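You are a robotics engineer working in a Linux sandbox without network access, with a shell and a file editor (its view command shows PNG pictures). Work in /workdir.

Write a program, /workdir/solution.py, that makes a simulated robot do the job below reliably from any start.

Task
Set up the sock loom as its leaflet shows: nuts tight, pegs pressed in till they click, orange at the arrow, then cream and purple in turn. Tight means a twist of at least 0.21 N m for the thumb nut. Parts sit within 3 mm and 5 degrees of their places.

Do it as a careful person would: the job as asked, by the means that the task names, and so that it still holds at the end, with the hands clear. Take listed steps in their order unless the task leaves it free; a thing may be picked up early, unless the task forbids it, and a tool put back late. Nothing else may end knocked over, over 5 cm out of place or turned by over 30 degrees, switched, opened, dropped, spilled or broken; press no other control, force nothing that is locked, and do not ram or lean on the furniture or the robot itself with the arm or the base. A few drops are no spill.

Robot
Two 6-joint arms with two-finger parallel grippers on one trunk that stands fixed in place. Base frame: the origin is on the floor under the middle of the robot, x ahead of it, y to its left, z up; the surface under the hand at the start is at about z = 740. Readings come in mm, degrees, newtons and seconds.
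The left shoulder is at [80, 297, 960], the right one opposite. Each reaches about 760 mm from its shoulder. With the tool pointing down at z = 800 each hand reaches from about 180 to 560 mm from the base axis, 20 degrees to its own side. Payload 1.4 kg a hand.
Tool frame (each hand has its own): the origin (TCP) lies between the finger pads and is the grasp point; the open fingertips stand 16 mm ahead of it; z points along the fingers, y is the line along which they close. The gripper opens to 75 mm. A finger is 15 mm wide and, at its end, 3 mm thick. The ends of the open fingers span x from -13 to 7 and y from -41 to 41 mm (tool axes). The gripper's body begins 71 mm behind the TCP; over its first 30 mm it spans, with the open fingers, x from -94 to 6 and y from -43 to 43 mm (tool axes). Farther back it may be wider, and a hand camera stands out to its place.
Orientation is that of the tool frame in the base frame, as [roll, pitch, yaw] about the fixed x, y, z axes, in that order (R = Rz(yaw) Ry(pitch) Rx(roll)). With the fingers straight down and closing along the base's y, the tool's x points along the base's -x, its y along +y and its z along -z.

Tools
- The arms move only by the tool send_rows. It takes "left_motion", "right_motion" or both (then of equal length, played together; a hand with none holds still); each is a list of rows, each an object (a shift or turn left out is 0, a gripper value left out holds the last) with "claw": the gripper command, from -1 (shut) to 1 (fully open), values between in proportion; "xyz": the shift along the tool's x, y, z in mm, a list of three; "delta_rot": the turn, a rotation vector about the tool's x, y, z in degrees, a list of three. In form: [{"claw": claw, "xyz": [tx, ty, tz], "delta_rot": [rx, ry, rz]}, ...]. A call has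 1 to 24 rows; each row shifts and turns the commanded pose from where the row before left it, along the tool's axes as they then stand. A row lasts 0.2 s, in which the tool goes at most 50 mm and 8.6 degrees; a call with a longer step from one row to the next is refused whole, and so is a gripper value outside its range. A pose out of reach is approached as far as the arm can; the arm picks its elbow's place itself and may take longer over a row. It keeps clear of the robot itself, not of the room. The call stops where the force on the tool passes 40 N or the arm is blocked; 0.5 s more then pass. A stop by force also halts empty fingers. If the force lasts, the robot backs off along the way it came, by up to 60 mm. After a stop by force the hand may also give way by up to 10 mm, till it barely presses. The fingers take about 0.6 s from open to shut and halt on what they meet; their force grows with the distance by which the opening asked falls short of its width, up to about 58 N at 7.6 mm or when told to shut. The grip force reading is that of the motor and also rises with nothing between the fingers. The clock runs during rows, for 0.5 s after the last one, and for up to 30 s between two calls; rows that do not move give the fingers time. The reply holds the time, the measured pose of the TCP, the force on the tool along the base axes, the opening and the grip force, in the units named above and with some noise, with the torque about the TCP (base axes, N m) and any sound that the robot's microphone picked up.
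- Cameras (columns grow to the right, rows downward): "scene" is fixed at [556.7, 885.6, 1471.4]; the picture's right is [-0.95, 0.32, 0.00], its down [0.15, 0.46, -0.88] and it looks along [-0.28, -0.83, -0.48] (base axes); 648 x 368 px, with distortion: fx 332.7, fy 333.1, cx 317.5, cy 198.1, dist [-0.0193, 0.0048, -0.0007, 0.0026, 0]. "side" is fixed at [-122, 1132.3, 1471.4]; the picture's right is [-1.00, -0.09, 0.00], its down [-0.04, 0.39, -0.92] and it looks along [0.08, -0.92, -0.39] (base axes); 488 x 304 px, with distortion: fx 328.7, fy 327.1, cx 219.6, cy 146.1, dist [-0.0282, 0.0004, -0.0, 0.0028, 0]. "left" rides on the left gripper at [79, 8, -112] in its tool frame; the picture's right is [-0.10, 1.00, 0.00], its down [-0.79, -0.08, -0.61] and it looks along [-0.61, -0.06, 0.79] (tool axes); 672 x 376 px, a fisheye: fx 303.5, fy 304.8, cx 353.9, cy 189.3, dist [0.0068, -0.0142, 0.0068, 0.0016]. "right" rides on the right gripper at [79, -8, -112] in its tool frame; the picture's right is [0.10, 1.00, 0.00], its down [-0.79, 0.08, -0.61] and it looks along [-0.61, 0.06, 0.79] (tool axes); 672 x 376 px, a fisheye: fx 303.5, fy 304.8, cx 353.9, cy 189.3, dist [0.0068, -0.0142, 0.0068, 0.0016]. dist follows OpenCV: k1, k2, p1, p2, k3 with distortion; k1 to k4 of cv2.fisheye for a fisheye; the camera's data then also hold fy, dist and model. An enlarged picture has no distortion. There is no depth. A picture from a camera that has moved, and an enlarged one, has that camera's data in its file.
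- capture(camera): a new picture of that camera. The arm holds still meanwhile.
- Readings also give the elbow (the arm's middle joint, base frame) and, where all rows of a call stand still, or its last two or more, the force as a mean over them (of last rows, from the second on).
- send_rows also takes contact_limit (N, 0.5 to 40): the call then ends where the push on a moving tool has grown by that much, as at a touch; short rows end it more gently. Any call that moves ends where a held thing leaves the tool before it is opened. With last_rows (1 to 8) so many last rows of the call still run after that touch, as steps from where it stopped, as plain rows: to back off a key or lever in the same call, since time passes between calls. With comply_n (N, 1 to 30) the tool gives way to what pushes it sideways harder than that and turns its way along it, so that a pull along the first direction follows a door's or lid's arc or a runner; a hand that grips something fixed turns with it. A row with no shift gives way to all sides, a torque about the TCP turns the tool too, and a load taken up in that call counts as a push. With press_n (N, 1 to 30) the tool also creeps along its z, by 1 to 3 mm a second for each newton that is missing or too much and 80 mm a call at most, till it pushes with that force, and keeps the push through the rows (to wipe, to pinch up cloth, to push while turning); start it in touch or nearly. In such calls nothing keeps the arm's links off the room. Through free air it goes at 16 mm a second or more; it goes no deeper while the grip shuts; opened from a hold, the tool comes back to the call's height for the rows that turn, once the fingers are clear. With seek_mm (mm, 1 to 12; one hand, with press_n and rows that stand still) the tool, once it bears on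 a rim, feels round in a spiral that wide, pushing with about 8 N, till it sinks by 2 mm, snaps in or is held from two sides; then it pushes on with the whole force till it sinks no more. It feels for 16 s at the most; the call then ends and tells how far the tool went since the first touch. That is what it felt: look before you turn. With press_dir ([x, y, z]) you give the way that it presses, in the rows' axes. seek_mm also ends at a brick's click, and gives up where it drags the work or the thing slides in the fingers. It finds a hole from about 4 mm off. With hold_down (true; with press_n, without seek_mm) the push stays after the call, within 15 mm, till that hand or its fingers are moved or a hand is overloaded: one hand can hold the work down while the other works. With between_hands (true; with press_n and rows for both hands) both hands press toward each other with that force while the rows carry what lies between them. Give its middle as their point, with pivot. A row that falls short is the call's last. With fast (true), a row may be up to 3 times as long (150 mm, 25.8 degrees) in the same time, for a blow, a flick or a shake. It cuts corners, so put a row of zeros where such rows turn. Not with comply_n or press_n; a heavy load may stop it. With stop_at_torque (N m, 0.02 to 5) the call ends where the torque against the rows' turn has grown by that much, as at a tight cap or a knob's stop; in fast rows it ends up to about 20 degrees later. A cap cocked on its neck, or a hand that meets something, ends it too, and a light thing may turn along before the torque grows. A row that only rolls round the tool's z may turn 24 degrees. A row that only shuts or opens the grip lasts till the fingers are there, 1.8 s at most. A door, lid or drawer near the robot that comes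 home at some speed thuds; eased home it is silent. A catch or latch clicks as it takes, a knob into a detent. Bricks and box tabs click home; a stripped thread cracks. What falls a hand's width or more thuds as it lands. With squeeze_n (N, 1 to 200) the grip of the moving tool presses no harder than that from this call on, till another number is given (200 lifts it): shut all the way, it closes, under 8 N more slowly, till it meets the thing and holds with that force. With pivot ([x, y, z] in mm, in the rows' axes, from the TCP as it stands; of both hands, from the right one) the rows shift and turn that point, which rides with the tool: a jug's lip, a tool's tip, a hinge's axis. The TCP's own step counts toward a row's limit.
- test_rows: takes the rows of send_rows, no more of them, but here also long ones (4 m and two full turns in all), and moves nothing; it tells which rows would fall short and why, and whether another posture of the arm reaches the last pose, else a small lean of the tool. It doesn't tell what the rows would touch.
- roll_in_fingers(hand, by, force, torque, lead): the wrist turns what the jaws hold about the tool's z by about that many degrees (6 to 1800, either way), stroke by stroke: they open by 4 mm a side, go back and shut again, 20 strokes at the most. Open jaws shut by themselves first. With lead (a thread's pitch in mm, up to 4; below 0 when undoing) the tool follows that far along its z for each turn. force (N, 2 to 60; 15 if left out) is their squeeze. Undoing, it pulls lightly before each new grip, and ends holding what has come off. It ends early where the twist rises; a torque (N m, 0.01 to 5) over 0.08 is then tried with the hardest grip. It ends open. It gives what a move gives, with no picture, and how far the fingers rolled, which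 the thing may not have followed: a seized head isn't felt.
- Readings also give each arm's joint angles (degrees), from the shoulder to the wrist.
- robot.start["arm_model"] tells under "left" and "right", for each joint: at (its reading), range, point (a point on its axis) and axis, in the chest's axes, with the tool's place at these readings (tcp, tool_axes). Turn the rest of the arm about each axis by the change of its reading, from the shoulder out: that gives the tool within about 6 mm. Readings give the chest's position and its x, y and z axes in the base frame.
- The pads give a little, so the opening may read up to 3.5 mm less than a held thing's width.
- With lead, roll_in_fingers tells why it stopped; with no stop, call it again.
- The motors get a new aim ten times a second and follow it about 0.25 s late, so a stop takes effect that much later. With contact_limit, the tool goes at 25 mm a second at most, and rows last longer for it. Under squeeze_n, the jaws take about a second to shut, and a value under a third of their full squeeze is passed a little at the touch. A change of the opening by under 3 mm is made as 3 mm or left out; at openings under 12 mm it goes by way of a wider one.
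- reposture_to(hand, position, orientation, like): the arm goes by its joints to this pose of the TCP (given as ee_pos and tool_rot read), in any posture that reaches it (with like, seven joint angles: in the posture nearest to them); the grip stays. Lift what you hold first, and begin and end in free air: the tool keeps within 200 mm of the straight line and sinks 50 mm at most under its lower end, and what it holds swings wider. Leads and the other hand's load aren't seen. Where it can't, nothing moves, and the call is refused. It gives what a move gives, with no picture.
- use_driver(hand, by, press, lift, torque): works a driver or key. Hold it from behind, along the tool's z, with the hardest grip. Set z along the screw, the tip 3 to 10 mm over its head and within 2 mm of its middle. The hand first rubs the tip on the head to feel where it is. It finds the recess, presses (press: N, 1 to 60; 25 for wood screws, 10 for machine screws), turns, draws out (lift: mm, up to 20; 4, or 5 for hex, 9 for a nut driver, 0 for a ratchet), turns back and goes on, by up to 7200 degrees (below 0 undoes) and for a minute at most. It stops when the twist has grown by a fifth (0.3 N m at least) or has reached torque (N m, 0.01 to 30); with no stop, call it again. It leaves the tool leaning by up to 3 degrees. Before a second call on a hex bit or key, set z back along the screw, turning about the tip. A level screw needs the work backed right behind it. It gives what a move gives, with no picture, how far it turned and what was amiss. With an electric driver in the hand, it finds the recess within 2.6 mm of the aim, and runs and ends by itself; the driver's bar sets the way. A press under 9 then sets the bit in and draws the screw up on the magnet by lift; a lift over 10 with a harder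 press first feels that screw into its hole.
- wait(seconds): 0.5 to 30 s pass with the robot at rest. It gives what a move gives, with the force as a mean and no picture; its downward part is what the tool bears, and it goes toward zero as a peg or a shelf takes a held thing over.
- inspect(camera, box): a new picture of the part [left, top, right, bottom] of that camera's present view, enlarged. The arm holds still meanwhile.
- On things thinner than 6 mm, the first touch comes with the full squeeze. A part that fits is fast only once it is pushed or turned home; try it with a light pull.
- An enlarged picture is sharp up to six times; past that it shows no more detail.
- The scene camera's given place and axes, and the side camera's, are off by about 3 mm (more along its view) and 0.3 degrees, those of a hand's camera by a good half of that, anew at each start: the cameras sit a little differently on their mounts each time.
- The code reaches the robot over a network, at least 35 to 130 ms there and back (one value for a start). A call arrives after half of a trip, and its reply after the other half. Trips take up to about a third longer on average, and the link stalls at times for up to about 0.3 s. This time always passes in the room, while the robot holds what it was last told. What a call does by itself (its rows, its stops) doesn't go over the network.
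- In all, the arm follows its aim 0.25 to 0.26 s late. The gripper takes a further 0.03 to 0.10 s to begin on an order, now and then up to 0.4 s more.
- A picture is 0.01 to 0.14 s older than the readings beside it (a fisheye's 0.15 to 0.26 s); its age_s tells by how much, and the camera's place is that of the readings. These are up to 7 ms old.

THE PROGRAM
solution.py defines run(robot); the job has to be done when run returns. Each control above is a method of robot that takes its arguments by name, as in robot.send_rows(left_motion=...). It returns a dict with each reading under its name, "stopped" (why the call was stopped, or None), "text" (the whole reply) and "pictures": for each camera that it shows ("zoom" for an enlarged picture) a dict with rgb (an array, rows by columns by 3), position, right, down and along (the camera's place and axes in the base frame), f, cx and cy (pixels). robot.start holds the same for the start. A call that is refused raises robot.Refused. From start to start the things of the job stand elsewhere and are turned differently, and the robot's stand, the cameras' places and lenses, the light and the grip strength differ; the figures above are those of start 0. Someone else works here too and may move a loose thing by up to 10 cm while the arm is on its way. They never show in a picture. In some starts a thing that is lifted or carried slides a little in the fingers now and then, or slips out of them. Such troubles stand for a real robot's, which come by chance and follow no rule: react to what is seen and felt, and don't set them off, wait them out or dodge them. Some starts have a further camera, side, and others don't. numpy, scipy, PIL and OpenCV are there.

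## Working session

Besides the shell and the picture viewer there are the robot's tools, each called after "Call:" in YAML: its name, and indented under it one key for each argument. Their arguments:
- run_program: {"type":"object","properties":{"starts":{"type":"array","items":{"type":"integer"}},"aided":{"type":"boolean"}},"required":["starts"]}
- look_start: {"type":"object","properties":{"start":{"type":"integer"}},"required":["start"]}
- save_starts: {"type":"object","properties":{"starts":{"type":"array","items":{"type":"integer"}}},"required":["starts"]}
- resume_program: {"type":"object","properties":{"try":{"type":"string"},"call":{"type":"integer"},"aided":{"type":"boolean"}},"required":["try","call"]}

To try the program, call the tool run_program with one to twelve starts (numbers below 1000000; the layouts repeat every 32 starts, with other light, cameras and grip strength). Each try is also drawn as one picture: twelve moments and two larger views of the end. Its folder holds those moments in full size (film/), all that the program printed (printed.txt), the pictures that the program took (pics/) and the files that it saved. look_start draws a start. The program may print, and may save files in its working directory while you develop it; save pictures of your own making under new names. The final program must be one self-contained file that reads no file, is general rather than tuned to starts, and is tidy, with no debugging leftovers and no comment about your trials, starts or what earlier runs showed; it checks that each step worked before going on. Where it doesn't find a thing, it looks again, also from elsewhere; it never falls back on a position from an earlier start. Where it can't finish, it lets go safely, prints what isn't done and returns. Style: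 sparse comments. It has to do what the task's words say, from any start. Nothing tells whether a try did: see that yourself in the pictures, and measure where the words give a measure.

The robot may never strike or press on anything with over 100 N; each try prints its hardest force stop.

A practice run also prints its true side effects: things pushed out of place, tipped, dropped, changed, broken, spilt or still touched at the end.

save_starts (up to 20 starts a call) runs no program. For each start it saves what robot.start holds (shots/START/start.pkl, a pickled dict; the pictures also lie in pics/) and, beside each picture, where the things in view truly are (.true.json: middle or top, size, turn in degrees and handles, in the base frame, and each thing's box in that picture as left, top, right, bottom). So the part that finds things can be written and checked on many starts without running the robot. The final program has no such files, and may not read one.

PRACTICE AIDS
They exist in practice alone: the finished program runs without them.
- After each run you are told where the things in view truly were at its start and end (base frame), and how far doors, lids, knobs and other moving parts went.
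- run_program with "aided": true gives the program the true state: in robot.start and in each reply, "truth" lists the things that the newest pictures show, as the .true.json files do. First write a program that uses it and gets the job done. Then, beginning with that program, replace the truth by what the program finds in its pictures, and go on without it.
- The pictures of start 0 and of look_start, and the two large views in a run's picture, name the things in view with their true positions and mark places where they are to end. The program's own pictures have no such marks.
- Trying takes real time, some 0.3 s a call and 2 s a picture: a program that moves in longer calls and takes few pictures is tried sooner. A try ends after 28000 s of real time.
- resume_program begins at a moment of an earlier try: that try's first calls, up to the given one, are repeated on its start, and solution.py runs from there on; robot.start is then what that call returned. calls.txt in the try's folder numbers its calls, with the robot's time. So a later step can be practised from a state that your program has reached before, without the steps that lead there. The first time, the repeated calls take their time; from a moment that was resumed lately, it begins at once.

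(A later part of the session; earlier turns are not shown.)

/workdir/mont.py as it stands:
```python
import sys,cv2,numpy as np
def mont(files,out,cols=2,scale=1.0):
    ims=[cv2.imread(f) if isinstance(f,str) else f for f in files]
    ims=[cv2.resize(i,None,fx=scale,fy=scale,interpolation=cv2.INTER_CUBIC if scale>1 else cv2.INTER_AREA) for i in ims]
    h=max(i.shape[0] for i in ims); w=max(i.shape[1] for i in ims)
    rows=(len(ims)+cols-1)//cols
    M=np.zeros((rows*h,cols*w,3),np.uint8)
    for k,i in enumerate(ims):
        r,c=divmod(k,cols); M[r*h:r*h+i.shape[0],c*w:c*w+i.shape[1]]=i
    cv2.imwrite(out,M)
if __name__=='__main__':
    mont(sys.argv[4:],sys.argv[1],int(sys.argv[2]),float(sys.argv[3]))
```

```bash
cd /workdir && cat src/a_kin.py src/b_world.py
```

```text
"""Sets up the sock loom: two bridges, two thumb nuts, then sixteen pegs, in the leaflet's order.

Lengths are mm and angles degrees. The scene frame has the base's axes and its origin under the loom's middle.
"""
import cv2
import numpy as np
from numpy.linalg import norm
from scipy.spatial.transform import Rotation

UP = np.array([0.0, 0.0, 1.0])
DOWN = np.diag([-1.0, 1.0, -1.0])


class Trouble(Exception):
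    """A step did not work; the caller looks again and retries."""


def unit(v):
    return np.asarray(v, float) / norm(v, axis=-1, keepdims=True)


def expm(v):
    return Rotation.from_rotvec(v).as_matrix()


def logm(R):
    return Rotation.from_matrix(R).as_rotvec()


def rot(axis, degrees):
    a = np.radians(np.asarray(degrees, float))
    i = 'xyz'.index(axis)
    j, k = (i + 1) % 3, (i + 2) % 3
    R = np.zeros(a.shape + (3, 3))
    R[..., i, i] = 1
    R[..., j, j] = R[..., k, k] = np.cos(a)
    R[..., j, k], R[..., k, j] = -np.sin(a), np.sin(a)
    return R


def apply(R, v):
    return (R @ np.asarray(v, float)[..., None])[..., 0]


def place(p, R, points):
    return p[..., None, :] + points @ np.swapaxes(R, -1, -2)


def grid(*axes):
    return [g.ravel() for g in np.meshgrid(*[np.asarray(a, float) for a in axes], indexing='ij')]


def heading(v):
    return np.degrees(np.arctan2(v[..., 1], v[..., 0]))


def tool(yaw=0.0, lean=0.0, side=0.0):
    """Fingers down; a lean swings them towards yaw and lowers the camera, side tilts the closing line."""
    return rot('z', yaw) @ rot('x', side) @ rot('y', -np.asarray(lean, float)) @ DOWN


# ---------------------------------------------------------------- kinematics

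SIDE = {'left': 1.0, 'right': -1.0}
Q_LO = np.array([-148.0, -88, 20, -88, 2, -118])
Q_HI = np.array([173.0, 118, 175, 88, 178, 118])
TCP = np.array([44.0, 0, 166.3])


def foot(hand):
    return np.array([60.0, 300 * SIDE[hand], 960])


def chain(hand, q):
    s = SIDE[hand]
    R0 = rot('z', -s * q[..., 0])
    R1 = R0 @ rot('y', q[..., 1])
    R2 = R1 @ rot('y', q[..., 2] - 90)
    R3 = R2 @ rot('y', q[..., 3] - 90)
    R4 = R3 @ rot('x', s * (q[..., 4] - 90))
    R = R4 @ rot('z', s * q[..., 5]) @ DOWN
    shoulder = foot(hand) + R0 @ [20.0, 0, 0]
    elbow = shoulder + R1 @ [0, 0, 264.0]
    wrist = elbow + R2 @ [245.0, 0, 60]
    cuff = wrist + R3 @ [0, 0, -74.0]
    axes = [-s * R0[..., 2], R0[..., 1], R0[..., 1], R0[..., 1], s * R3[..., 0], s * R4[..., 2]]
    return cuff + R @ TCP, R, [foot(hand), shoulder, elbow, wrist, cuff, cuff], axes, (R1, R2, R3)


def fk(hand, q):
    return chain(hand, q)[:2]


def ik(hand, p, R):
    s = SIDE[hand]
    w = p - R @ TCP - foot(hand)
    yaw = heading(w)
    L = rot('z', -yaw) @ R @ DOWN
    pitch = np.arctan2(L[..., 0, 2], L[..., 2, 2])
    tilt = np.degrees(-np.arcsin(np.clip(L[..., 1, 2], -1, 1)))
    roll = np.degrees(np.arctan2(L[..., 1, 0], L[..., 1, 1]))
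    x = np.hypot(w[..., 0], w[..., 1]) - 20 + 74 * np.sin(pitch)
    z = w[..., 2] + 74 * np.cos(pitch)
    upper, fore, d = 264.0, np.hypot(245, 60), np.hypot(x, z)
    bend = np.arccos(np.clip((d * d - upper ** 2 - fore ** 2) / (2 * upper * fore), -1, 1))
    q1 = np.degrees(np.arctan2(x, z) - np.arctan2(fore * np.sin(bend), upper + fore * np.cos(bend)))
    q2 = np.degrees(bend + np.arctan2(60, 245))
    return np.stack([-s * yaw, q1, q2, np.degrees(pitch) - q1 - q2 + 180, 90 + s * tilt, s * roll], -1)


def gravity(hand, q):
    _, R, (_, shoulder, elbow, wrist, cuff, _), axes, _ = chain(hand, q)
    masses = [(1.2, (shoulder + elbow) / 2, 1), (1.0, (elbow + wrist) / 2, 2), (0.4, (wrist + cuff) / 2, 3),
              (0.9, cuff + R @ [10, 0, 50.0], 5)]
    torque = np.zeros(np.shape(q))
    for j, at in enumerate((shoulder, elbow, wrist, cuff, cuff), 1):
        arm = sum(0.0098 * mass * (centre - at) for mass, centre, last in masses if last >= j)
        torque[..., j] = arm[..., 0] * axes[j][..., 1] - arm[..., 1] * axes[j][..., 0]
    return torque


# The read pose is off the true one by joint errors (offset, sine, cosine, sag) and small link errors.
Q_MID = np.array([15.0, 35, 85, 50, 90, 0])
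LOOM_GUESS = np.array([490.0, -140, 0])
ERROR_SD = np.r_[2.5, 1.5, 1.0, 0.01, 2.5, 2.5, 1.5, 0.4, 3.0, 2.5, 1.5, 0.5, 3.0, 2.0, 1.5, 1.2, 2.5, 1.0, 1.5, 2.0,
                 3.0, 0.3, 0.3, 2.0, 120, 120, 5, [0.7] * 3, [1.5] * 3, [0.3] * 3, [2.0] * 9]
ORIGIN = slice(24, 27)


def true_pose(hand, q, errors):
    a = np.radians(q - Q_MID)
    terms = np.stack([np.ones_like(a), np.sin(a), np.cos(a) - 1, gravity(hand, q)], -1)
    shape = errors.shape[:-1]
    shift, lean, at_tool, twist, *at_links = np.moveaxis(errors[..., 24:].reshape(shape + (7, 3)), -2, 0)
    p, R, _, _, links = chain(hand, q + (terms * errors[..., :24].reshape(shape + (6, 4))).sum(-1))
    p = p + apply(R, at_tool) + sum(apply(L, d) for L, d in zip(links, at_links))
    lean = expm(np.radians(lean))
    return apply(lean, p - foot(hand)) + foot(hand) + shift - LOOM_GUESS, lean @ R @ expm(np.radians(twist))


# ---------------------------------------------------------------- the kit and the hand

TABLE_Z, MAT_Z, PLATE_Z, RACK_Z, RAIL_Z, STUD_Z = 740.0, 751.0, 759.0, 763.0, 771.0, 785.0


def mirrored(x0, x1, y0, y1, top):
    return [(x0, x1, y0, y1, top), (x0, x1, -y1, -y0, top)]


MAT = (-203, 137, -410, 410, MAT_Z)
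RACKS = mirrored(-170, 118, 252, 342, RACK_Z)
RAILS = [(-50, -22, -140, 140, RAIL_Z), (22, 50, -140, 140, RAIL_Z)]
PLATES = mirrored(-50, 50, 140, 205, PLATE_Z) + mirrored(-22, 22, 107, 140, PLATE_Z)
BRACKETS = mirrored(-58, -30, 186, 213, PLATE_Z) + mirrored(30, 58, 186, 213, PLATE_Z)
GROUND = np.array([(-240, 500, -900, 450, TABLE_Z), MAT] + RACKS + RAILS + PLATES + BRACKETS, float)
BACKDROP = np.array([(168, 500, -450, 330, 815), (192, 500, -130, 330, 1080)], float)
STUDS = np.array([(0, 173, STUD_Z), (0, -173, STUD_Z)])
RAIL_HOLES = np.array([(x, y, RAIL_Z) for x in (-33, 33) for y in range(90, -91, -30)])
RACK_HOLES = np.array([(x + 68 * k, s * y, RACK_Z) for s in (1, -1) for x, y in ((-145, 275), (-111, 320)) for k in range(4)])
HOLES = np.vstack([RAIL_HOLES, RACK_HOLES])


def lathe(*profile):
    t = np.radians(np.arange(0, 360, 15))
    return np.vstack([np.c_[r * np.cos(t), r * np.sin(t), np.full(len(t), z)] for z, r in profile])


def block(x0, x1, y0, y1, top, bottom):
    return np.stack(grid((x0, x1), (y0, y1), (bottom, top)), -1)


# Convex pieces. A peg's origin is its head's middle, with z towards the head; a bridge's is the top of its stud hole,
# with x towards its peg hole; a nut's is the middle of its top.
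PEG_TIP, PEG_COLLAR, HEAD, HOLE_SPAN = -45.8, -35.8, 6.5, 54.0
SHAPES = {
    'peg': [lathe((PEG_TIP, 3), (-44.6, 4.05), (PEG_COLLAR, 4.05)), lathe((PEG_COLLAR, 7.5), (-33.3, 7.5), (-31.3, 5.85)),
            lathe((-31.3, 5.85), (-6.3, 5.5)), lathe((-6.3, 5.5), (-3.8, HEAD), (3.7, HEAD), (5.6, 4.2), (6.2, 0.3))],
    'bridge': [block(-26, 66, -21.5, 21.5, 0, -12)],
    'nut': [lathe((-15, 14), (0, 14))]}


def beads(start, end, radius, count):
    return np.c_[np.linspace(start, end, count), np.full(count, radius)]


BEADS = {
    'peg': np.vstack([beads((0, 0, 0), (0, 0, -34), 7.2, 2), beads((0, 0, -7), (0, 0, -27), 5.8, 5), beads((0, 0, -42), 0, 4, 1)]),
    'bridge': np.vstack([beads((-20, y, -6), (60, y, -6), 6.5, 11) for y in (-15, 0, 15)]),
    'nut': np.c_[lathe((-7.5, 7))[::3], np.full(8, 7.5)]}


class Thing:
    def __init__(self, kind, colour, p, R, score=1.0):
        self.kind, self.colour, self.p, self.R, self.score = kind, colour, np.array(p, float), R, score

    def at(self, *local):
        return self.p + self.R @ local

    def middle(self):
        return self.at(*{'peg': (0, 0, -19.8), 'bridge': (20, 0, -6), 'nut': (0, 0, -7)}[self.kind])

    def beads(self):
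        return np.c_[place(self.p, self.R, BEADS[self.kind][:, :3]), BEADS[self.kind][:, 3]]


def floor_at(P):
    x, y = P[..., :1], P[..., 1:2]
    over = (x >= GROUND[:, 0]) & (x <= GROUND[:, 1]) & (y >= GROUND[:, 2]) & (y <= GROUND[:, 3])
    return np.where(over, GROUND[:, 4], TABLE_Z).max(-1)


def box_gap(P, boxes):
    x, y, z = P[..., :1], P[..., 1:2], P[..., 2:]
    d = [np.maximum(boxes[:, 0] - x, x - boxes[:, 1]), np.maximum(boxes[:, 2] - y, y - boxes[:, 3]), z - boxes[:, 4]]
    outside = np.sqrt(sum(np.maximum(v, 0) ** 2 for v in d))
    return (outside + np.minimum(np.maximum(np.maximum(d[0], d[1]), d[2]), 0)).min(-1)


def bead_gap(P, things):
    studs = [beads(s - 3 * UP, s - 19 * UP, 3.5, 5) for s in STUDS]
    spheres = np.vstack(studs + [t.beads() for t in things])
    gap = np.full(P.shape[:-1], 40.0)
    low = P[..., 2] < spheres[:, 2].max() + 47
    if low.any():
        Q = P[low]
        near = spheres[np.all((spheres[:, :2] > Q[:, :2].min(0) - 47) & (spheres[:, :2] < Q[:, :2].max(0) + 47), 1)]
        squares = (Q ** 2).sum(1)[:, None] - 2 * Q @ near[:, :3].T + (near[:, :3] ** 2).sum(1)
        gap[low] = (np.sqrt(np.abs(squares)) - near[:, 3]).min(1, initial=40.0)
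    return gap


def finger(heights):
    """Corners of the finger's cross-sections, with y measured outwards from its pad."""
    z = np.asarray(heights, float)
    back = np.interp(z, (-60, -51, -46, -33, 0, 16), (-97, -97, -75, -50, -20, -7))
    thick = np.interp(z, (-50, -12, 0, 16), (22, 7, 4.7, 2.5))
    return np.vstack([np.c_[6 + (back - 6) * a, thick * b, z] for a in (0, 0.5, 1) for b in (0, 1)])


FINGER = finger((16, 11, 5, -2, -10, -21, -33, -46, -55))
HOUSING = np.vstack([block(-97, 6, -45, 45, -58, -100), block(-45, 6, -20, 20, -62, -100), block(73, 96, -20, 20, -103, -127)])


def hand_points(opening):
    side = FINGER + [0, opening / 2, 0]
    return np.vstack([side, side * [1, -1, 1], HOUSING])


def camera_mount(hand):
    s = SIDE[hand]
    axes = np.array([[-0.0975 * s, 0.9952, 0], [-0.7867, -0.077 * s, -0.6126], [-0.6097, -0.0597 * s, 0.7903]])
    return np.array([79.05, 7.77 * s, -112.4]), expm(logm(axes.T))
```

```bash
cd /workdir && cat src/c_view.py src/d_find.py
```

```text
# ---------------------------------------------------------------- pictures

MAT_HUE = np.array([-0.1, 0.05])
CONTRAST = np.array([[0.33, 1.5, 0.6], [0.33, 0, -1.2], [0.33, -1.5, 0.6]], np.float32)


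def sample(image, uv):
    flat = np.asarray(uv, np.float32).reshape(-1, 2)
    padded = np.pad(flat, ((0, -len(flat) % 512 + 512), (0, 0))).reshape(-1, 512, 2)
    out = cv2.remap(image, padded, None, cv2.INTER_LINEAR, borderMode=cv2.BORDER_REPLICATE)
    return out.reshape((-1,) + image.shape[2:])[:len(flat)].reshape(np.shape(uv)[:-1] + image.shape[2:])


def ramp(value, zero, one):
    return np.clip((value - zero) / (one - zero), 0, 1)


class View:
    def __init__(self, picture, hand, opening):
        self.rgb = cv2.GaussianBlur(picture['rgb'].astype(np.float32), (0, 0), 0.8)
        self.f, self.centre = picture['f'], np.array([picture['cx'], picture['cy']])
        self.pos, self.axes = camera_mount(hand)
        free = np.zeros(self.rgb.shape[:2], np.uint8)
        free[3:-3, 3:-3] = 1
        pieces = [(finger(z) + [0, opening / 2, 0]) * [1, s, 1] for z in ((16, 0, -12), (-12, -33, -60)) for s in (1, -1)]
        for piece in pieces + [block(-97, 8, -62, 62, -60, -100)]:
            cv2.fillConvexPoly(free, cv2.convexHull(self.project(piece).astype(np.int32)), 0)
        self.free = cv2.erode(free, np.ones((int(self.f / 45) | 1,) * 2, np.uint8)).astype(np.float32)

    def balance(self, tint):
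        """Takes the camera's colour cast from the mat, if enough of it shows, and returns it."""
        logs = np.log(self.rgb + 8)
        hue = logs[..., ::2] - logs[..., 1:2] - MAT_HUE
        P = np.stack(grid(range(-195, 135, 8), range(-400, 400, 8), [MAT_Z]), -1)
        seen = sample(hue, self.project(P[self.sees(P) & (floor_at(P) == MAT_Z)]))
        seen = seen[(np.abs(seen).max(1, initial=0) < 0.2) & (seen[:, 0] - seen[:, 1] < 0.17)]
        tint = np.median(seen, 0) if len(seen) > 100 else tint
        red, blue = np.moveaxis((hue - tint + MAT_HUE).astype(np.float32), -1, 0)
        warm = red - blue
        self.like = {
            'purple': ramp(red + blue, 0.1, 0.45) * ramp(blue, 0, 0.12), 'orange': ramp(red, 0.4, 0.6) * ramp(blue, -0.3, -0.5),
            'cream': ramp(warm, -0.08, 0.03) * ramp(warm, 0.5, 0.35) * ramp(red + blue, 0.1, 0),
            'brass': ramp(blue, -0.5, -0.8) * ramp(red, 0.55, 0.4), 'wood': ramp(warm, -0.02, 0.12),
            'brown': ramp(red, 0.02, 0.12) * ramp(red + blue, -0.1, -0.03) * ramp(blue, 0.15, 0.03) * ramp(red, 0.7, 0.55)}
        return tint

    def scale(self, P):
        return self.f / max((P - self.pos) @ self.axes[:, 2], 30.0)

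    def project(self, P):
        X = (P - self.pos) @ self.axes
        return X[..., :2] / np.maximum(X[..., 2:], 1.0) * self.f + self.centre

    def sees(self, P):
        return sample(self.free, self.project(P)) > 0.99

    def on_plane(self, uv, z):
        d = (np.asarray(uv, float) - self.centre) / self.f
        ray = np.concatenate([d, np.ones(d.shape[:-1] + (1,))], -1) @ self.axes.T
        return self.pos + ray * ((z - self.pos[2]) / np.minimum(ray[..., 2:], -1e-3))


def pixel_jacobian(f, pos, axes, P, pivot):
    """Pixels of P, and how they move as P shifts and turns about pivot."""
    X = (P - pos) @ axes
    depth = np.maximum(X[:, 2], 30.0)
    uv = X[:, :2] / depth[:, None]
    D = np.zeros((len(P), 2, 3))
    D[:, 0, 0] = D[:, 1, 1] = 1
    D[:, :, 2] = -uv
    D = D * (f / depth)[:, None, None] @ axes.T
    return uv * f, np.concatenate([D, np.cross((P - pivot)[:, None], D)], 2)


def dark_spots(view):
    red = view.rgb[..., 0]
    size = int(np.clip(15 * view.f / max(view.pos[2] - RAIL_Z, 90), 15, 121)) | 1
    ground = cv2.morphologyEx(red, cv2.MORPH_CLOSE, np.ones((size, size), np.uint8))
    t = np.radians(np.arange(0, 360, 15))
    spots = []
    for level in (0.62, 0.75):
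        for contour in cv2.findContours((red < level * ground).astype(np.uint8), cv2.RETR_LIST, cv2.CHAIN_APPROX_NONE)[0]:
            area = cv2.contourArea(contour)
            if not 15 < area < size * size or len(contour) < 8:
                continue
            (x, y), (a, b), turn = cv2.fitEllipse(contour)
            known = any(np.hypot(x - s[0], y - s[1]) < a / 2 for s in spots)
            if known or abs(area / (np.pi * a * b / 4 + 1e-9) - 1) > 0.08 or a < 0.33 * b:
                continue
            pad = 3 + 0.08 * a
            ring = np.c_[(a / 2 + pad) * np.cos(t), (b / 2 + pad) * np.sin(t)] @ rot('z', turn)[:2, :2].T + [x, y]
            rim = sample(view.rgb, ring)
            inside = ring.min() > 0 and np.all(ring.max(0) < np.array(red.shape[::-1]) - 1)
            if inside and np.all(rim[:, 0] > 0.93 * rim[:, 2]) and rim[:, 0].min() > 0.55 * np.median(rim[:, 0]):
                spots.append((x, y, b))
    return np.array(spots).reshape(-1, 3)


def match_holes(view, cov, spots):
    """Pairs dark spots with the kit's holes, growing each guess as far as one camera pose explains it."""
    info = np.linalg.inv(cov)

    def predict(d, P):
        pos = view.pos + d[:3]
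        uv, J = pixel_jacobian(view.f, pos, expm(d[3:]) @ view.axes, P, pos)
        return uv + view.centre, -J

    def fit(pairs, d, steps):
        seen, holes = np.array(pairs).T
        for _ in range(steps):
            uv, J = predict(d, HOLES[holes])
            J, r = J.reshape(-1, 6) / 0.3, (spots[seen, :2] - uv).ravel() / 0.3
            post = np.linalg.inv(info + J.T @ J)
            step = post @ (J.T @ r - info @ d)
            step /= max(1.0, norm(step[3:]) / 0.2)
            d = d + step
        return d, post, np.sum((r - J @ step) ** 2) + d @ info @ d

    def distances(d, post):
        uv, J = predict(d, HOLES)
        S = J @ post @ J.transpose(0, 2, 1)
        S = S + np.eye(2) * (0.6 + 0.05 * np.sqrt(S[:, 0, 0] + S[:, 1, 1]))[:, None, None] ** 2
        r = spots[:, None, :2] - uv
        m = np.einsum('ijk,jkl,ijl->ij', r, np.linalg.inv(S), r)
        m[:, (HOLES - view.pos - d[:3]) @ view.axes[:, 2] < 40] = np.inf
        return m, np.log(np.linalg.det(S))

    first = distances(np.zeros(6), cov)[0]
    guesses = []
    for i in np.argsort(1e3 * (first.min(1) > 16) - spots[:, 2])[::max(1, len(spots) // 5)]:
        for j in np.nonzero(first[i] < 16)[0]:
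            if any((i, j) in pairs for _, pairs in guesses):
                continue
            pairs, d = [(i, j)], np.zeros(6)
            while True:
                d, post, misfit = fit(pairs, d, 3 if len(pairs) < 3 else 1)
                m, spread = distances(d, post)
                m[[a for a, _ in pairs]] = m[:, [b for _, b in pairs]] = np.inf
                if misfit > 60 + 8 * len(pairs) or m.min() > 14:
                    break
                pairs.append(np.unravel_index(np.where(m <= 14, m + spread, np.inf).argmin(), m.shape))
            d, post, misfit = fit(pairs, d, 3)
            guesses.append((9 * len(pairs) - misfit / 2 + np.linalg.slogdet(post @ info)[1] / 2, pairs))
    guesses.sort(key=lambda g: -g[0])
    if not guesses or any(score > guesses[0][0] - 5 and not set(pairs) & set(guesses[0][1]) for score, pairs in guesses[1:]):
        return 0.0, []
    return guesses[0]


# ---------------------------------------------------------------- finding things

PEG_COLOURS = ('orange', 'purple', 'cream')


def outline(view, pieces, step):
    """Points along the silhouette of convex pieces, and their outward normals in the picture."""
    hulls = []
    for P in pieces:
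        uv = view.project(P)
        order = cv2.convexHull(uv.astype(np.float32), returnPoints=False)[:, 0]
        side = np.roll(uv[order], -1, 0) - uv[order]
        length = norm(side, axis=1) + 1e-9
        hulls.append((P[order], uv[order], side[:, ::-1] * [1, -1] / length[:, None], length))
    points, normals = [], []
    for P, _, out, length in hulls:
        ends = np.cumsum(length)
        along = np.arange(step / 2, min(ends[-1], 4000), step)
        k = np.searchsorted(ends, along)
        Q = P[k] + (np.roll(P, -1, 0) - P)[k] * (1 - (ends[k] - along) / length[k])[:, None]
        beside = view.project(Q) + 1.5 * out[k]
        bare = np.all([(beside @ n.T - (uv * n).sum(1)).max(1) > 0 for _, uv, n, _ in hulls], 0)
        points.append(Q[bare])
        normals.append(out[k][bare])
    return np.vstack(points), np.vstack(normals)


def find_edges(view, P, normals, reach, colour):
    """Along each normal: the offset of the likeliest edge of something of this colour, its strength and its sidedness."""
    t = np.arange(-int(reach) - 3, int(reach) + 4)
    uv = view.project(P)[:, None] + normals[:, None] * t[:, None]
    S, like = sample(view.rgb, uv) + 14, sample(view.like[colour], uv)
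    slope = norm((S[:, 2:] - S[:, :-2]) / S.mean(1, keepdims=True) @ CONTRAST, axis=2)
    before, here, after = slope[:, 1:-3], slope[:, 2:-2], slope[:, 3:-1]
    inside, outside = like[:, :-6], like[:, 6:]
    merit = here / (here + 0.1) * (here >= before) * (here > after) * (0.3 + inside) * (1.3 - 0.8 * outside)
    pick = np.arange(len(P)), (merit * np.exp(-0.5 * (t[3:-3] / reach) ** 2)).argmax(1)
    bulge = np.maximum(2 * here[pick] - before[pick] - after[pick], 1e-6)
    offset = t[3:-3][pick[1]] + np.clip(0.5 * (after[pick] - before[pick]) / bulge, -0.5, 0.5)
    return offset, ramp(here[pick], 0.015, 0.08) * (merit[pick] > 0), (inside - outside)[pick]


def fit(view, thing, shift_sd, turn_sd, reaches=(5, 3, 2, 1.2, 0.8), axes=np.eye(3)):
    """Moves the thing's silhouette onto the picture's edges; the score is the share of it that finds them."""
    scale = view.scale(thing.middle())
    spread = np.zeros((6, 6))
    spread[:3, :3], spread[3:, 3:] = axes * shift_sd, axes * np.radians(turn_sd)
    found, x = Thing(thing.kind, thing.colour, thing.p, thing.R, 0.0), np.zeros(6)
    for reach in reaches:
        P, normals = outline(view, [place(found.p, found.R, s) for s in SHAPES[thing.kind]], max(1.5, 1.2 * scale))
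        seen = view.sees(P)
        found.seen = seen.mean() if len(P) else 0.0
        if found.seen < 0.4:
            return found
        P, normals, reach = P[seen], normals[seen], max(2.0, reach * scale)
        offset, strength, _ = find_edges(view, P, normals, reach, thing.colour)
        J = np.einsum('ij,ijk->ik', normals, pixel_jacobian(view.f, view.pos, view.axes, P, found.p)[1]) @ spread
        step, noise = np.zeros(6), max(0.7, 0.3 * scale)
        for width in (reach, reach / 2, reach / 3, reach / 4):
            weight = strength / (1 + ((offset - J @ step) / max(width, noise)) ** 2) ** 2 / (1.5 * noise) ** 2
            step = np.linalg.solve(J.T * weight @ J + np.eye(6), J.T * weight @ offset - x)
        x = x + step
        found.p, found.R = thing.p + (spread @ x)[:3], expm((spread @ x)[3:]) @ thing.R
    core = found.beads()[:, :3]
    core = core[view.sees(core)]
    colour = sample(view.like[thing.colour], view.project(core)).mean() if len(core) else 0.0
    found.score = np.mean(strength * np.exp(-0.5 * ((offset - J @ step) / noise) ** 2)) * ramp(colour, 0.15, 0.6)
    return found


def peg_frame(towards_ball):
    z = unit(towards_ball)
    x = unit(np.cross([0.36, 0.48, 0.8], z))
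    return np.array([x, np.cross(z, x), z]).T


def on_floor(view, uv, height):
    for z in (RAIL_Z, RACK_Z, PLATE_Z, MAT_Z, TABLE_Z):
        P = view.on_plane(uv, z + height)
        if floor_at(P) >= z:
            break
    return P


def bars(view, colours):
    """Middles, directions and colours of peg-sized bars in the picture, as seen from above."""
    corners = view.on_plane(np.argwhere(view.free[::24, ::24])[:, ::-1] * 24, MAT_Z + 7)[:, :2]
    low = np.clip(np.maximum(corners.min(0), view.pos[:2] - 300), (-260, -500), (100, 400))
    high = np.maximum(np.minimum(np.minimum(corners.max(0), view.pos[:2] + 300), (185, 470)), low + 60)
    X, Y = np.meshgrid(np.arange(low[0], high[0]), np.arange(low[1], high[1]))
    P = np.stack([X, Y, np.full(X.shape, MAT_Z + 7)], -1)
    uv = view.project(P)
    valid = (view.sees(P) & (unit(view.pos - P)[..., 2] > 0.6)).astype(np.float32)
    image = np.log(sample(view.rgb, uv) + 14) @ CONTRAST
    gx, gy = (cv2.Sobel(image, -1, a, 1 - a, scale=0.25) for a in (1, 0))
    xx, xy, yy = (gx * gx).sum(2), (gx * gy).sum(2), (gy * gy).sum(2)
    likes = [sample(view.like[c], uv) * valid for c in colours]
    U, V = np.meshgrid(np.arange(-32, 33), np.arange(-32, 33))
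    angles, scores = np.radians(np.arange(0, 180, 9)), []
    for a in angles:
        c, s = float(np.cos(a)), float(np.sin(a))
        along, across = U * c + V * s, V * c - U * s

        def mean(values, mask):
            return cv2.filter2D(values, -1, mask.astype(np.float32) / mask.sum(), borderType=cv2.BORDER_CONSTANT)

        def edges(i, j):
            slope = np.sqrt(np.abs(xx * i * i + 2 * xy * i * j + yy * j * j)) - 0.5 * np.sqrt(np.abs(xx * j * j - 2 * xy * i * j + yy * i * i))
            return cv2.dilate(slope.clip(0) / (slope.clip(0) + 0.06) * valid, np.ones((3, 3), np.uint8))

        flank, end = edges(-s, c), edges(c, s)
        flanks = np.minimum(*[mean(flank, (np.abs(along) < 20) & (np.abs(across - d) < 0.8)) for d in (6, -6)])
        ends = np.minimum(*[mean(end, (np.abs(along - d) < 1.5) & (np.abs(across) < 3)) for d in (26, -26)])
        scores.append([(flanks + 0.5 * ends) * mean(like, (np.abs(along) < 24) & (np.abs(across) < 3.5)) for like in likes])
    scores = np.array(scores).reshape((-1,) + X.shape)
    best = scores.max(0)
    peaks = np.argwhere((best > 0.4) & (best == cv2.dilate(best, np.ones((11, 11), np.uint8))))
    for i, j in sorted(peaks, key=lambda peak: -best[tuple(peak)])[:22]:
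        a, colour = divmod(scores[:, i, j].argmax(), len(colours))
        yield P[i, j], np.array([np.cos(angles[a]), np.sin(angles[a]), 0]), colours[colour]


def lying_peg(view, middle, way, colour):
    ball, collar = (on_floor(view, view.project(middle + way * d), HEAD) for d in (19, -15))
    guess = Thing('peg', colour, ball, peg_frame(ball - collar))
    return fit(view, guess, (4, 4, 2.5), (10, 10, 10))


def standing_peg(view, hole, colours=PEG_COLOURS):
    guesses = [Thing('peg', colour, hole - PEG_COLLAR * UP, np.eye(3)) for colour in colours]
    guess = max(guesses, key=lambda t: sample(view.like[t.colour], view.project(t.beads()[:7, :3])).mean())
    return fit(view, guess, (0.8, 0.8, 1), (1, 1, 1), (2.5, 1.5, 1, 0.8))


def blobs(view, colour, width, z):
    size = int(width * view.f / max(view.pos[2] - z, 100)) | 1
    mask = cv2.morphologyEx(((view.like[colour] > 0.5) * view.free).astype(np.uint8), cv2.MORPH_OPEN, np.ones((size, size), np.uint8))
    for contour in cv2.findContours(mask, cv2.RETR_EXTERNAL, cv2.CHAIN_APPROX_NONE)[0]:
        (x, y), (a, b), turn = cv2.minAreaRect(view.on_plane(contour[:, 0], z)[:, :2].astype(np.float32))
        if -260 < x < 165 and -480 < y < 460:
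            yield np.array([x, y, z]), max(a, b), min(a, b), turn + 90 * (b > a)


def nuts(view):
    for centre, length, width, _ in blobs(view, 'brass', 4, MAT_Z + 8):
        if 14 < width and length < 75:
            guess = Thing('nut', 'brass', on_floor(view, view.project(centre), 7.5) + 7.5 * UP, np.eye(3))
            yield fit(view, guess, (5, 5, 1.5), (2, 2, 1))


def bridges(view):
    for centre, length, width, turn in blobs(view, 'brown', 12, MAT_Z + 8):
        if 25 < width < 75 and 60 < length < 125:
            found = fit(view, Thing('bridge', 'brown', centre + 4 * UP - rot('z', turn) @ [20, 0, 0], rot('z', turn)),
                        (6, 6, 3), (9, 9, 8), (9, 6, 4, 2, 1.2, 0.8))
            ways = [found, Thing('bridge', 'brown', found.at(40, 0, 0), found.R @ rot('z', 180), found.score)]
            ways[1].seen = found.seen
            yield min(ways, key=lambda t: hole_shade(view, t.p, t.R, 3.8) + hole_shade(view, t.at(HOLE_SPAN, 0, 0), t.R, 4.2))


def hole_shade(view, p, R, radius):
    """Brightness within a would-be hole against that round it."""
    inner, outer = (sample(view.rgb, view.project(place(p, R, lathe((0, r))))).mean() + 5 for r in (0.55 * radius, radius + 2.5))
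    return inner / outer


def overlap(a, b):
    A, B = a.beads(), b.beads()
    return (A[:, None, 3] + B[:, 3] - norm(A[:, None, :3] - B[:, :3], axis=2)).max()


def loose_things(view, least=0.55):
    found = list(nuts(view)) + list(bridges(view))
    for middle, way, colour in bars(view, PEG_COLOURS):
        found += [lying_peg(view, middle, s * way, colour) for s in (1, -1)]
    found += [standing_peg(view, hole) for hole in RACK_HOLES if view.sees(hole + 25 * UP)]
    kept = []
    for thing in sorted(found, key=lambda t: -t.score * (1 + t.seen)):
        if thing.score > least and thing.seen > 0.7 and all(overlap(thing, other) < 5 for other in kept):
            kept.append(thing)
    return kept
```

```bash
cd /workdir && cat src/e_arm.py dbg.py xl.py dv.py
```

```text
# ---------------------------------------------------------------- arms

BAND = np.array([0.45, 1.2, 1.05, 0.9, 1.0, 0.8])
LAG = np.array([0.42, 0.07, 0.05, 0.06, 0.17, 0.12])
STIFFNESS = np.array([80.0, 80, 80, 10, 10, 10])
JITTER = np.array([0.1, 0.13, 0.13, 0.13, 0.15, 0.15])
SLOP = np.array([0.07, 0.05, 0.05, 0.08, 0.12, 0.15])
SUBSETS = np.array([[k >> j & 1 for j in range(6)] for k in range(1, 64)], bool)
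WIDE = (170, 20, 540, 300)
PARK = np.array([-25.0, -8, 100, 72, 90, 0])


def to_rows(P, R):
    back = R[:-1].transpose(0, 2, 1)
    shifts, turns = apply(back, np.diff(P, axis=0)), np.degrees(logm(back @ R[1:]))
    return [{'xyz': s.tolist(), 'delta_rot': t.tolist()} for s, t in zip(shifts, turns)]


class Arm:
    """One arm: learns its own errors from pictures, and leads each joint's command by its friction band."""

    def __init__(self, robot, hand, things):
        self.robot, self.hand, self.things = robot, hand, things
        self.errors, self.cov = np.zeros(len(ERROR_SD)), np.diag(ERROR_SD ** 2)
        self.slop = np.zeros(6)
        self.edge = np.array([-BAND, BAND]) * (1 + LAG)
        self.mount = camera_mount(hand)
        self.cmd, self.held, self.heard, self.tint = None, None, '', np.zeros(2)
        self.read(robot.start)

    def read(self, reply):
        h = self.hand
        q = ik(h, np.array(reply[h + '_ee_pos']), Rotation.from_euler('xyz', reply[h + '_tool_rot'], degrees=True).as_matrix())
        coarse = np.delete(np.array(reply[h + '_joint angles'], float), 2)
        self.motor = q if np.all(np.abs(q - coarse) < 0.5) else coarse
        self.q = self.motor if self.cmd is None else self.motor + LAG * np.clip(self.motor - self.cmd, -BAND, BAND)
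        self.opening = reply[h + '_width']
        self.heard += ' '.join(line for line in reply['text'].split('\n') if 'heard' in line)
        return reply

    def pose(self, q=None):
        return true_pose(self.hand, (self.q if q is None else q) + self.slop, self.errors)

    def joints(self, p, R):
        q = np.broadcast_to(self.q, np.shape(p)[:-1] + (6,))
        for _ in range(5):
            (true_p, true_R), (read_p, read_R) = self.pose(q), fk(self.hand, q)
            turn = read_R @ np.swapaxes(true_R, -1, -2)
            q = ik(self.hand, read_p + apply(turn, p - true_p), turn @ R)
        return q

    def margin(self, q):
        return np.minimum(q - Q_LO, Q_HI - q).min(-1)

    def clearance(self, p, R, opening=None, ignore=None):
        P = place(p, R, hand_points(self.opening if opening is None else opening))
        x, y, _ = self.errors[ORIGIN] - LOOM_GUESS
        tall = np.vstack([BACKDROP, (x - 200, x + 180, y - 440, y + 440, 893)])
        others = bead_gap(P, [t for t in self.things if t is not ignore])
        return np.minimum(np.minimum(box_gap(P, GROUND), box_gap(P, tall) - 12), others).min(-1)

    def load_clearance(self, p, R):
        if self.held is None:
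            return np.full(np.shape(p)[:-1], np.inf)
        spheres = self.held.beads()
        P = place(p, R, spheres[:, :3])
        return (np.minimum(box_gap(P, np.vstack([GROUND, BACKDROP])), bead_gap(P, self.things)) - spheres[:, 3]).min(-1)

    # -- moving

    def sync(self):
        p, R = fk(self.hand, self.motor)
        self.cmd = self.motor.copy()
        angles = Rotation.from_matrix(R).as_euler('xyz', degrees=True)
        self.read(self.robot.reposture_to(hand=self.hand, position=p.tolist(), orientation=angles.tolist()))

    def play(self, commands, rest=3, claw=None, learn=False, **options):
        commands = np.vstack([self.cmd, commands])
        fine, before = [self.cmd], self.q
        for a, b in zip(commands, commands[1:]):
            trial = to_rows(*fk(self.hand, np.linspace(a, b, 9)))
            pace = 8 * max(max(norm(row['xyz']) / 42, norm(row['delta_rot']) / 8) for row in trial)
            fine += list(np.linspace(a, b, int(max(pace, np.abs(b - a).max() / 12)) + 2)[1:])
        fine = np.array(fine + [commands[-1]] * rest)
        rows = to_rows(*fk(self.hand, fine))
        if claw is not None:
            rows[0]['claw'] = float(np.clip(claw / 37.5 - 1, -1, 1))
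        for i in range(0, len(rows), 24):
            reply = self.robot.send_rows(**{self.hand + '_motion': rows[i:i + 24]}, **options)
            self.cmd = fine[min(i + 24, len(rows))]
            self.read(reply)
            if reply['stopped']:
                self.cmd = self.motor.copy()
                raise Trouble(reply['stopped'])
        lead, moved = self.cmd - self.q, self.q - before
        for edge, way in zip(self.edge, (-1, 1)):
            free = (moved * way > 0.25) & (lead * way > 0.4 * BAND) & (lead * way < 2 * BAND)
            edge += 0.3 * learn * free * (lead - edge)

    def follow(self, path, strain=0.0, **options):
        lead, last, commands = np.clip(self.cmd - self.q, *1.3 * self.edge), self.q, []
        for q, extra in zip(path, np.broadcast_to(strain, np.shape(path))):
            moving = np.abs(q - last) > 0.15
            lead = np.where(moving, np.where(q > last, self.edge[1], self.edge[0]), lead)
            last = np.where(moving, q, last)
            commands.append(np.clip(last + lead + extra, Q_LO - [0, 0, 3, 0, 0, 0], Q_HI))
        self.play(commands, learn=not np.any(strain), **options)

    def line(self, p, R=None, step=15, **options):
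        p0, R0 = self.pose()
        turn = np.zeros(3) if R is None else logm(R0.T @ R)
        count = int(max(norm(p - p0) / step, np.degrees(norm(turn)) / 6)) + 1
        t = np.arange(1, count + 1)[:, None] / count
        self.follow(self.joints(p0 + (p - p0) * t, R0 @ expm(turn * t)), **options)

    def raised(self, q, height):
        p, R = self.pose(q)
        up = self.joints(p + height * UP, R)
        return up if self.margin(up) > 0 else q - np.array([0, 1, 0, -0.4, 0, 0]) * height / 7

    def travel(self, goal, **options):
        """Goes to these joint angles on the lowest way that keeps the hand and its load clear."""
        def room(path):
            p, R = self.pose(path)
            return np.minimum(self.clearance(p, R), self.load_clearance(p, R))

        best, t = None, np.linspace(0, 1, 16)[:, None]
        ends = np.minimum(room(np.array([self.q, goal])), 14)
        for first, second in ((0, 0), (25, 0), (0, 25), (25, 25), (60, 25), (25, 60), (60, 60), (110, 110), (170, 170)):
            way = [self.q, self.raised(self.q, first), self.raised(goal, second), goal]
            path = np.vstack([a + (b - a) * t for a, b in zip(way, way[1:])])
            wanted = np.minimum(14, (ends - 2 + 0.8 * norm(path[:, None] - [self.q, goal], axis=2)).min(1))
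            spare = (room(path) - wanted).min()
            if best is None or spare > best[0]:
                best = spare, [q for q, used in zip(way[1:], (first, second, True)) if used]
            if spare > 0:
                break
        self.follow(best[1], **options)

    def miss(self, p, R, point):
        now_p, now_R = self.pose()
        return np.r_[p + R @ point - now_p - now_R @ point, np.degrees(logm(R @ now_R.T))]

    def settle(self, p, R, point=np.zeros(3), tol=0.8, weights=(1, 1, 1, 0.4, 0.4, 0.4), tries=6):
        """Nudges as few joints as will do until the tool's point is within tol of its goal."""
        weights = np.array(weights, float)
        for _ in range(tries):
            miss = self.miss(p, R, point) * weights
            if norm(miss[:3]) < tol and norm(miss[3:]) < 1.5 * tol:
                break
            P, A = self.pose(self.q + 0.1 * np.eye(7, 6, -1))
            P = P + A @ point
            J = np.hstack([P[1:] - P[0], np.degrees(logm(A[1:] @ A[0].T))]).T * 10 * weights[:, None]
            B = J * SUBSETS[:, None]
            back = B.transpose(0, 2, 1)
            steps = apply(np.linalg.inv(back @ B + 0.01 * np.eye(6)), back @ miss)
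            lead = self.cmd - self.q
            taut = lead * np.sign(steps) > 0.55 * BAND
            scatter = ((B * (JITTER * np.where(taut, 1.0, 1.5))[:, None]) ** 2).sum((1, 2))
            cost = ((miss - steps @ J.T) ** 2).sum(1) + scatter
            k = cost.argmin()
            if cost[k] > miss @ miss:
                break
            edge = np.where(steps[k] > 0, self.edge[1], self.edge[0])
            edge = np.where(taut[k], np.where(np.abs(steps[k]) < 0.6, lead, (lead + edge) / 2), edge)
            count = int(np.abs(J @ steps[k])[:3].max() / 6) + 1
            t = np.arange(1, count + 1)[:, None] / count
            self.play(np.where(SUBSETS[k], self.q + edge + steps[k] * t, self.cmd), rest=2, learn=True)
        return self.miss(p, R, point)

    def strain(self, point, force, torque=np.zeros(3)):
        """How far the commands must lead the joints for the tool's point to bear this force and torque."""
        p, R, pivots, axes, _ = chain(self.hand, self.motor)
        moments = [a @ (np.cross(p + R @ point - at, force) / 1000 + torque) for at, a in zip(pivots, axes)]
        return np.degrees(np.array(moments) / STIFFNESS)

    def grip(self, opening, squeeze=200):
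        self.play([self.cmd], rest=1, claw=opening, squeeze_n=squeeze)

    # -- looking

    def picture(self, box):
        reply = self.robot.inspect(camera=self.hand, box=[int(v) for v in box])
        return View(reply['pictures']['zoom'], self.hand, self.opening)

    def look(self):
        view = self.picture(WIDE)
        self.locate(view)
        self.tint = view.balance(self.tint)
        return view

    def zoom(self, points, pad=12):
        """An enlarged view of these points of the scene, placed as the last look placed the arm."""
        p, R = self.pose()
        lens = self.robot.start['pictures'][self.hand]
        X = ((points - p) @ R - self.mount[0]) @ self.mount[1]
        off = norm(X[:, :2], axis=1, keepdims=True) + 1e-9
        uv = X[:, :2] / off * np.arctan2(off, X[:, 2:]) * lens['f'] + [lens['cx'], lens['cy']]
        half = np.maximum(np.ptp(uv, axis=0) / 2 + pad * lens['f'] / X[:, 2].min(), (50, 40))
        middle = (uv.min(0) + uv.max(0)) / 2
        box = np.clip(np.r_[middle - half, middle + half], 0, lens['rgb'].shape[1::-1] * 2)
        view = self.picture(box.astype(int))
        view.pos, view.axes = p + R @ self.mount[0], R @ self.mount[1]
        view.balance(self.tint)
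        return view

    def locate(self, view):
        """Places the view by the kit's holes and corrects the arm's errors with it (iterated Kalman update)."""
        count = len(self.errors)
        prior = np.r_[self.errors, np.zeros(6)]
        cov = np.diag(np.r_[np.zeros(count), SLOP ** 2])
        cov[:count, :count] = self.cov

        def linearise(x):
            X = x + 0.01 * np.eye(count + 7, count + 6, -1)
            p, R = true_pose(self.hand, self.q + X[:, count:], X[:, :count])
            pos, axes = p + R @ self.mount[0], R @ self.mount[1]
            view.pos, view.axes = pos[0], axes[0]
            return np.hstack([pos[1:] - pos[0], logm(axes[1:] @ axes[0].T)]).T / 0.01

        G, x = linearise(prior), prior
        self.slop = np.zeros(6)
        spots = dark_spots(view)
        score, pairs = match_holes(view, 2 * G @ cov @ G.T, spots)
        view.holes = len(pairs) if score > 12 else 0
        if not view.holes:
            return
        seen, holes = np.array(pairs).T
        for _ in range(6):
            uv, J = pixel_jacobian(view.f, view.pos, view.axes, HOLES[holes], view.pos)
            H, r = -J.reshape(-1, 6) @ G, (spots[seen, :2] - view.centre - uv).ravel()
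            gain = np.linalg.solve(H @ cov @ H.T + np.eye(len(r)) * 0.3 ** 2, H @ cov).T
            x = prior + gain @ (r + H @ (x - prior))
            G = linearise(x)
        self.errors, self.slop, self.cov = x[:count], x[count:], (cov - gain @ H @ cov)[:count, :count]

    def viewpoint(self, target, distance, rng):
        yaw, lean, side = grid(np.arange(-135, 136, 15), np.arange(-24, 49, 8), (-30, -15, 0, 15, 30))
        R = tool(yaw, lean, side)
        sight = unit([-0.3, 0, 1])
        p = target - R @ (self.mount[0] + distance * sight)
        q = self.joints(p, R)
        slant = np.degrees(np.arccos(-(R @ sight)[:, 2]))
        cost = slant + 0.1 * np.abs(q - self.q).max(1) + 0.2 * np.abs(side) + rng.uniform(0, 5, len(q))
        order = [k for k in np.argsort(cost) if self.margin(q[k]) > 4][:150]
        clear = np.nonzero(self.clearance(p[order], R[order]) > 16)[0] if order else []
        return q[order[clear[0]]] if len(clear) else None

    def calibrate(self):
        s = SIDE[self.hand]
        self.sync()
        for x, y in ((-70, 190), (-70, 110), (-130, 220), (-30, 260), (-130, 120)):
            self.line(np.array([x, s * y, 950.0]), tool(0, 10), step=40)
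            if self.look().holes >= 7:
                break
        else:
            raise Trouble('the loom is not to be seen')
        for (x, y, z), yaw, lean, side in (((-40, 130, 880), -40, 25, 0), ((-70, 260, 870), 10, 10, 15), ((-10, 240, 870), 60, 30, -10)):
            q = self.joints(np.array([x, s * y, z], float), tool(s * yaw, lean, s * side))
            self.travel(np.clip(q, Q_LO + [0, 0, 15, 3, 3, 3], Q_HI - 3))
            self.look()


# ---- debugging layer
import pickle, time
np.set_printoptions(precision=1, suppress=True, linewidth=170)
NVIEW=[0]; TAG=['']; LAST={}; VERBOSE=1
def _picture(self, box):
    r=self.robot.inspect(camera=self.hand, box=[int(v) for v in box]); pic=r['pictures']['zoom']
    view=View(pic,self.hand,self.opening); LAST['pic']=(pic,r.get('truth')); view.n=NVIEW[0]; NVIEW[0]+=1
    return view
Arm.picture=_picture
def _logged(f):
    def g(self,*a,**k):
        p,R=self.pose(); view=f(self,*a,**k); p1,R1=self.pose(); pic,truth=LAST['pic']
        d=dict(n=view.n,tag=TAG[0],hand=self.hand,f=pic['f'],cx=pic['cx'],cy=pic['cy'],pos=view.pos,axes=view.axes,tool=(p1,R1),before=(p,R),opening=self.opening,holes=getattr(view,'holes',-1),tint=self.tint,
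               q=self.q,motor=self.motor,cmd=self.cmd,errors=self.errors,truth=truth,t=LAST.get('t'),things=[(t.kind,t.colour,t.p,t.R,t.score) for t in self.things],
               held=None if self.held is None else (self.held.kind,self.held.colour,self.held.p,self.held.R,self.held.score))
        with open('views.pkl','ab') as fh: pickle.dump(d,fh)
        if VERBOSE>1 and d['holes']>=0: print('  view',view.n,TAG[0],self.hand,'holes',view.holes,'edges',getattr(view,'edges',0),'jump',p1-p,'%.2f'%np.degrees(norm(logm(R1@R.T))))
        return view
    return g
Arm.look=_logged(Arm.look); Arm.zoom=_logged(Arm.zoom)
def note(view,things):
    with open('extra.pkl','ab') as fh: pickle.dump((view.n,[(t.kind,t.colour,t.p,t.R,t.score) for t in things]),fh)
_read=Arm.read
def read(self,reply):
    LAST['t']=reply['time_s']; self.reply=reply
    return _read(self,reply)
Arm.read=read
def info(a,tag,*more):
    r=a.reply;h=a.hand;p,R=a.pose()
    extra=[l for l in r['text'].split('\n') if not l.startswith(('left','right','chest','time'))]
    print(tag,'t%.1f'%r['time_s'],p,'F',np.array(r[h+'_ft_force']),'e',a.cmd-a.motor,'w',a.opening,r[h+'_grasp_force'],extra,*more)
ORG={0:(440,-90),1:(440,-90),2:(490,-90),3:(540,-190),4:(540,-140),5:(540,-40),6:(390,-90),7:(490,-140),8:(540,-90),9:(590,-40),10:(490,-90),11:(390,-140),12:(440,-240),13:(540,-90),14:(540,-90),15:(440,-40)}
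def setup(robot,hands=('right',)):
    things=[Thing('peg','cream',h-PEG_COLLAR*UP,np.eye(3)) for h in RACK_HOLES]
    arms=[Arm(robot,h,things) for h in hands]
    for a in arms:
        a.calibrate()
        if a is not arms[-1]: a.travel(PARK)
    o=np.round((LOOM_GUESS-arms[0].errors[ORIGIN]-[40,10,0])/50)*50+[40,10,0]
    T=[dict(t,c=np.array(t['centre'])-o) for t in robot.start['truth']]
    things.clear()
    for t in T:
        if 'peg' in t['name'] and t['c'][2]>770: things.append(Thing('peg','cream' if t['c'][1]<0 else 'purple',t['c']+19*UP,np.eye(3)))
    print('origin',o)
    return arms,things,T,o
def stiff_axes(R): return R
def measure(arm,extra=None,turn=(4,12,4),starts=(0,)):
    p,R=arm.pose(); h=arm.held
    guess=Thing(h.kind,h.colour,p+R@h.p,R@h.R)
    pts=guess.beads()[:,:3]
    view=arm.zoom(pts if extra is None else np.vstack([pts,extra]),14)
    fits=[fit(view,Thing(h.kind,h.colour,guess.p,R@rot('y',s)@h.R),(1.5,1.0,1.5),turn,(4,2.5,1.5,.8,.5,.4),R) for s in starts]
    f=max(fits,key=lambda t:t.score); note(view,[f])
    arm.held=Thing(h.kind,h.colour,R.T@(f.p-p),R.T@f.R,f.score)
    d=-arm.held.R[:,2]
    print('   held ball',arm.held.p,'b %.1f side %.1f'%(np.degrees(np.arctan2(d[0],d[2])),np.degrees(np.arcsin(d[1]))),'tip',arm.held.at(0,0,PEG_TIP),'score %.2f seen %.2f'%(f.score,f.seen),'view',view.n)
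    return view
def upright(arm,R):
    d=R@arm.held.R[:,2]
    axis=np.cross(d,UP)
    return expm(axis*np.arcsin(norm(axis))/max(norm(axis),1e-9))@R
import sys,pickle,glob,cv2,numpy as np
from mont import mont
import importlib.util
def module():
    src=''.join(open(f).read() for f in sorted(glob.glob('/workdir/src/*.py')))
    open('/workdir/v/sol_mod.py','w').write(src); sys.path.insert(0,'/workdir/v'); import sol_mod; return sol_mod
def load(run):
    V=[];f=open(f'/workdir/runs/{run}/views.pkl','rb')
    while True:
        try: V.append(pickle.load(f))
        except EOFError: break
    F=sorted(glob.glob(f'/workdir/runs/{run}/pics/*zoom*.png'),key=lambda s:int(s.split('/')[-1].split('_')[0]))
    for d,n in zip(V,F): d['file']=n
    try:
        f=open(f'/workdir/runs/{run}/extra.pkl','rb')
        while True:
            n,T=pickle.load(f); V[n].setdefault('extra',[]).extend(T)
    except (EOFError,FileNotFoundError): pass
    return V
def view(S,d):
    d=dict(d);d['rgb']=cv2.imread(d['file'])[...,::-1]
    v=S.View(d,d['hand'],d['opening']);v.pos,v.axes=d['pos'],d['axes'];v.raw=d['rgb'][...,::-1].copy();return v
def draw(S,v,im,things,col=(0,255,0)):
    for k,c,p,R,s in things:
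        for part in S.SHAPES[k]:
            uv=v.project(S.place(p,R,part))
            if np.abs(uv).max()<3000: cv2.polylines(im,[cv2.convexHull((uv*8).astype(np.int32))],True,col,1,cv2.LINE_AA,3)
if __name__=='__main__':
    S=module();V=load(sys.argv[1]);ims=[]
    for i in sys.argv[4:]:
        d=V[int(i.rstrip('te'))];v=view(S,d);im=v.raw
        if i.endswith('t'): draw(S,v,im,d['things']+d.get('extra',[]))
        if i.endswith('e'): draw(S,v,im,d.get('extra',[]))
        if d.get('mask'): im[v.free<.5]//=2
        im=im[::-1,::-1].copy();cv2.putText(im,'%s %s'%(i,d['tag']),(10,30),0,1,(0,0,255),2);ims.append(im)
    mont(ims,'/workdir/v/a.png',int(sys.argv[2]),float(sys.argv[3]))
```

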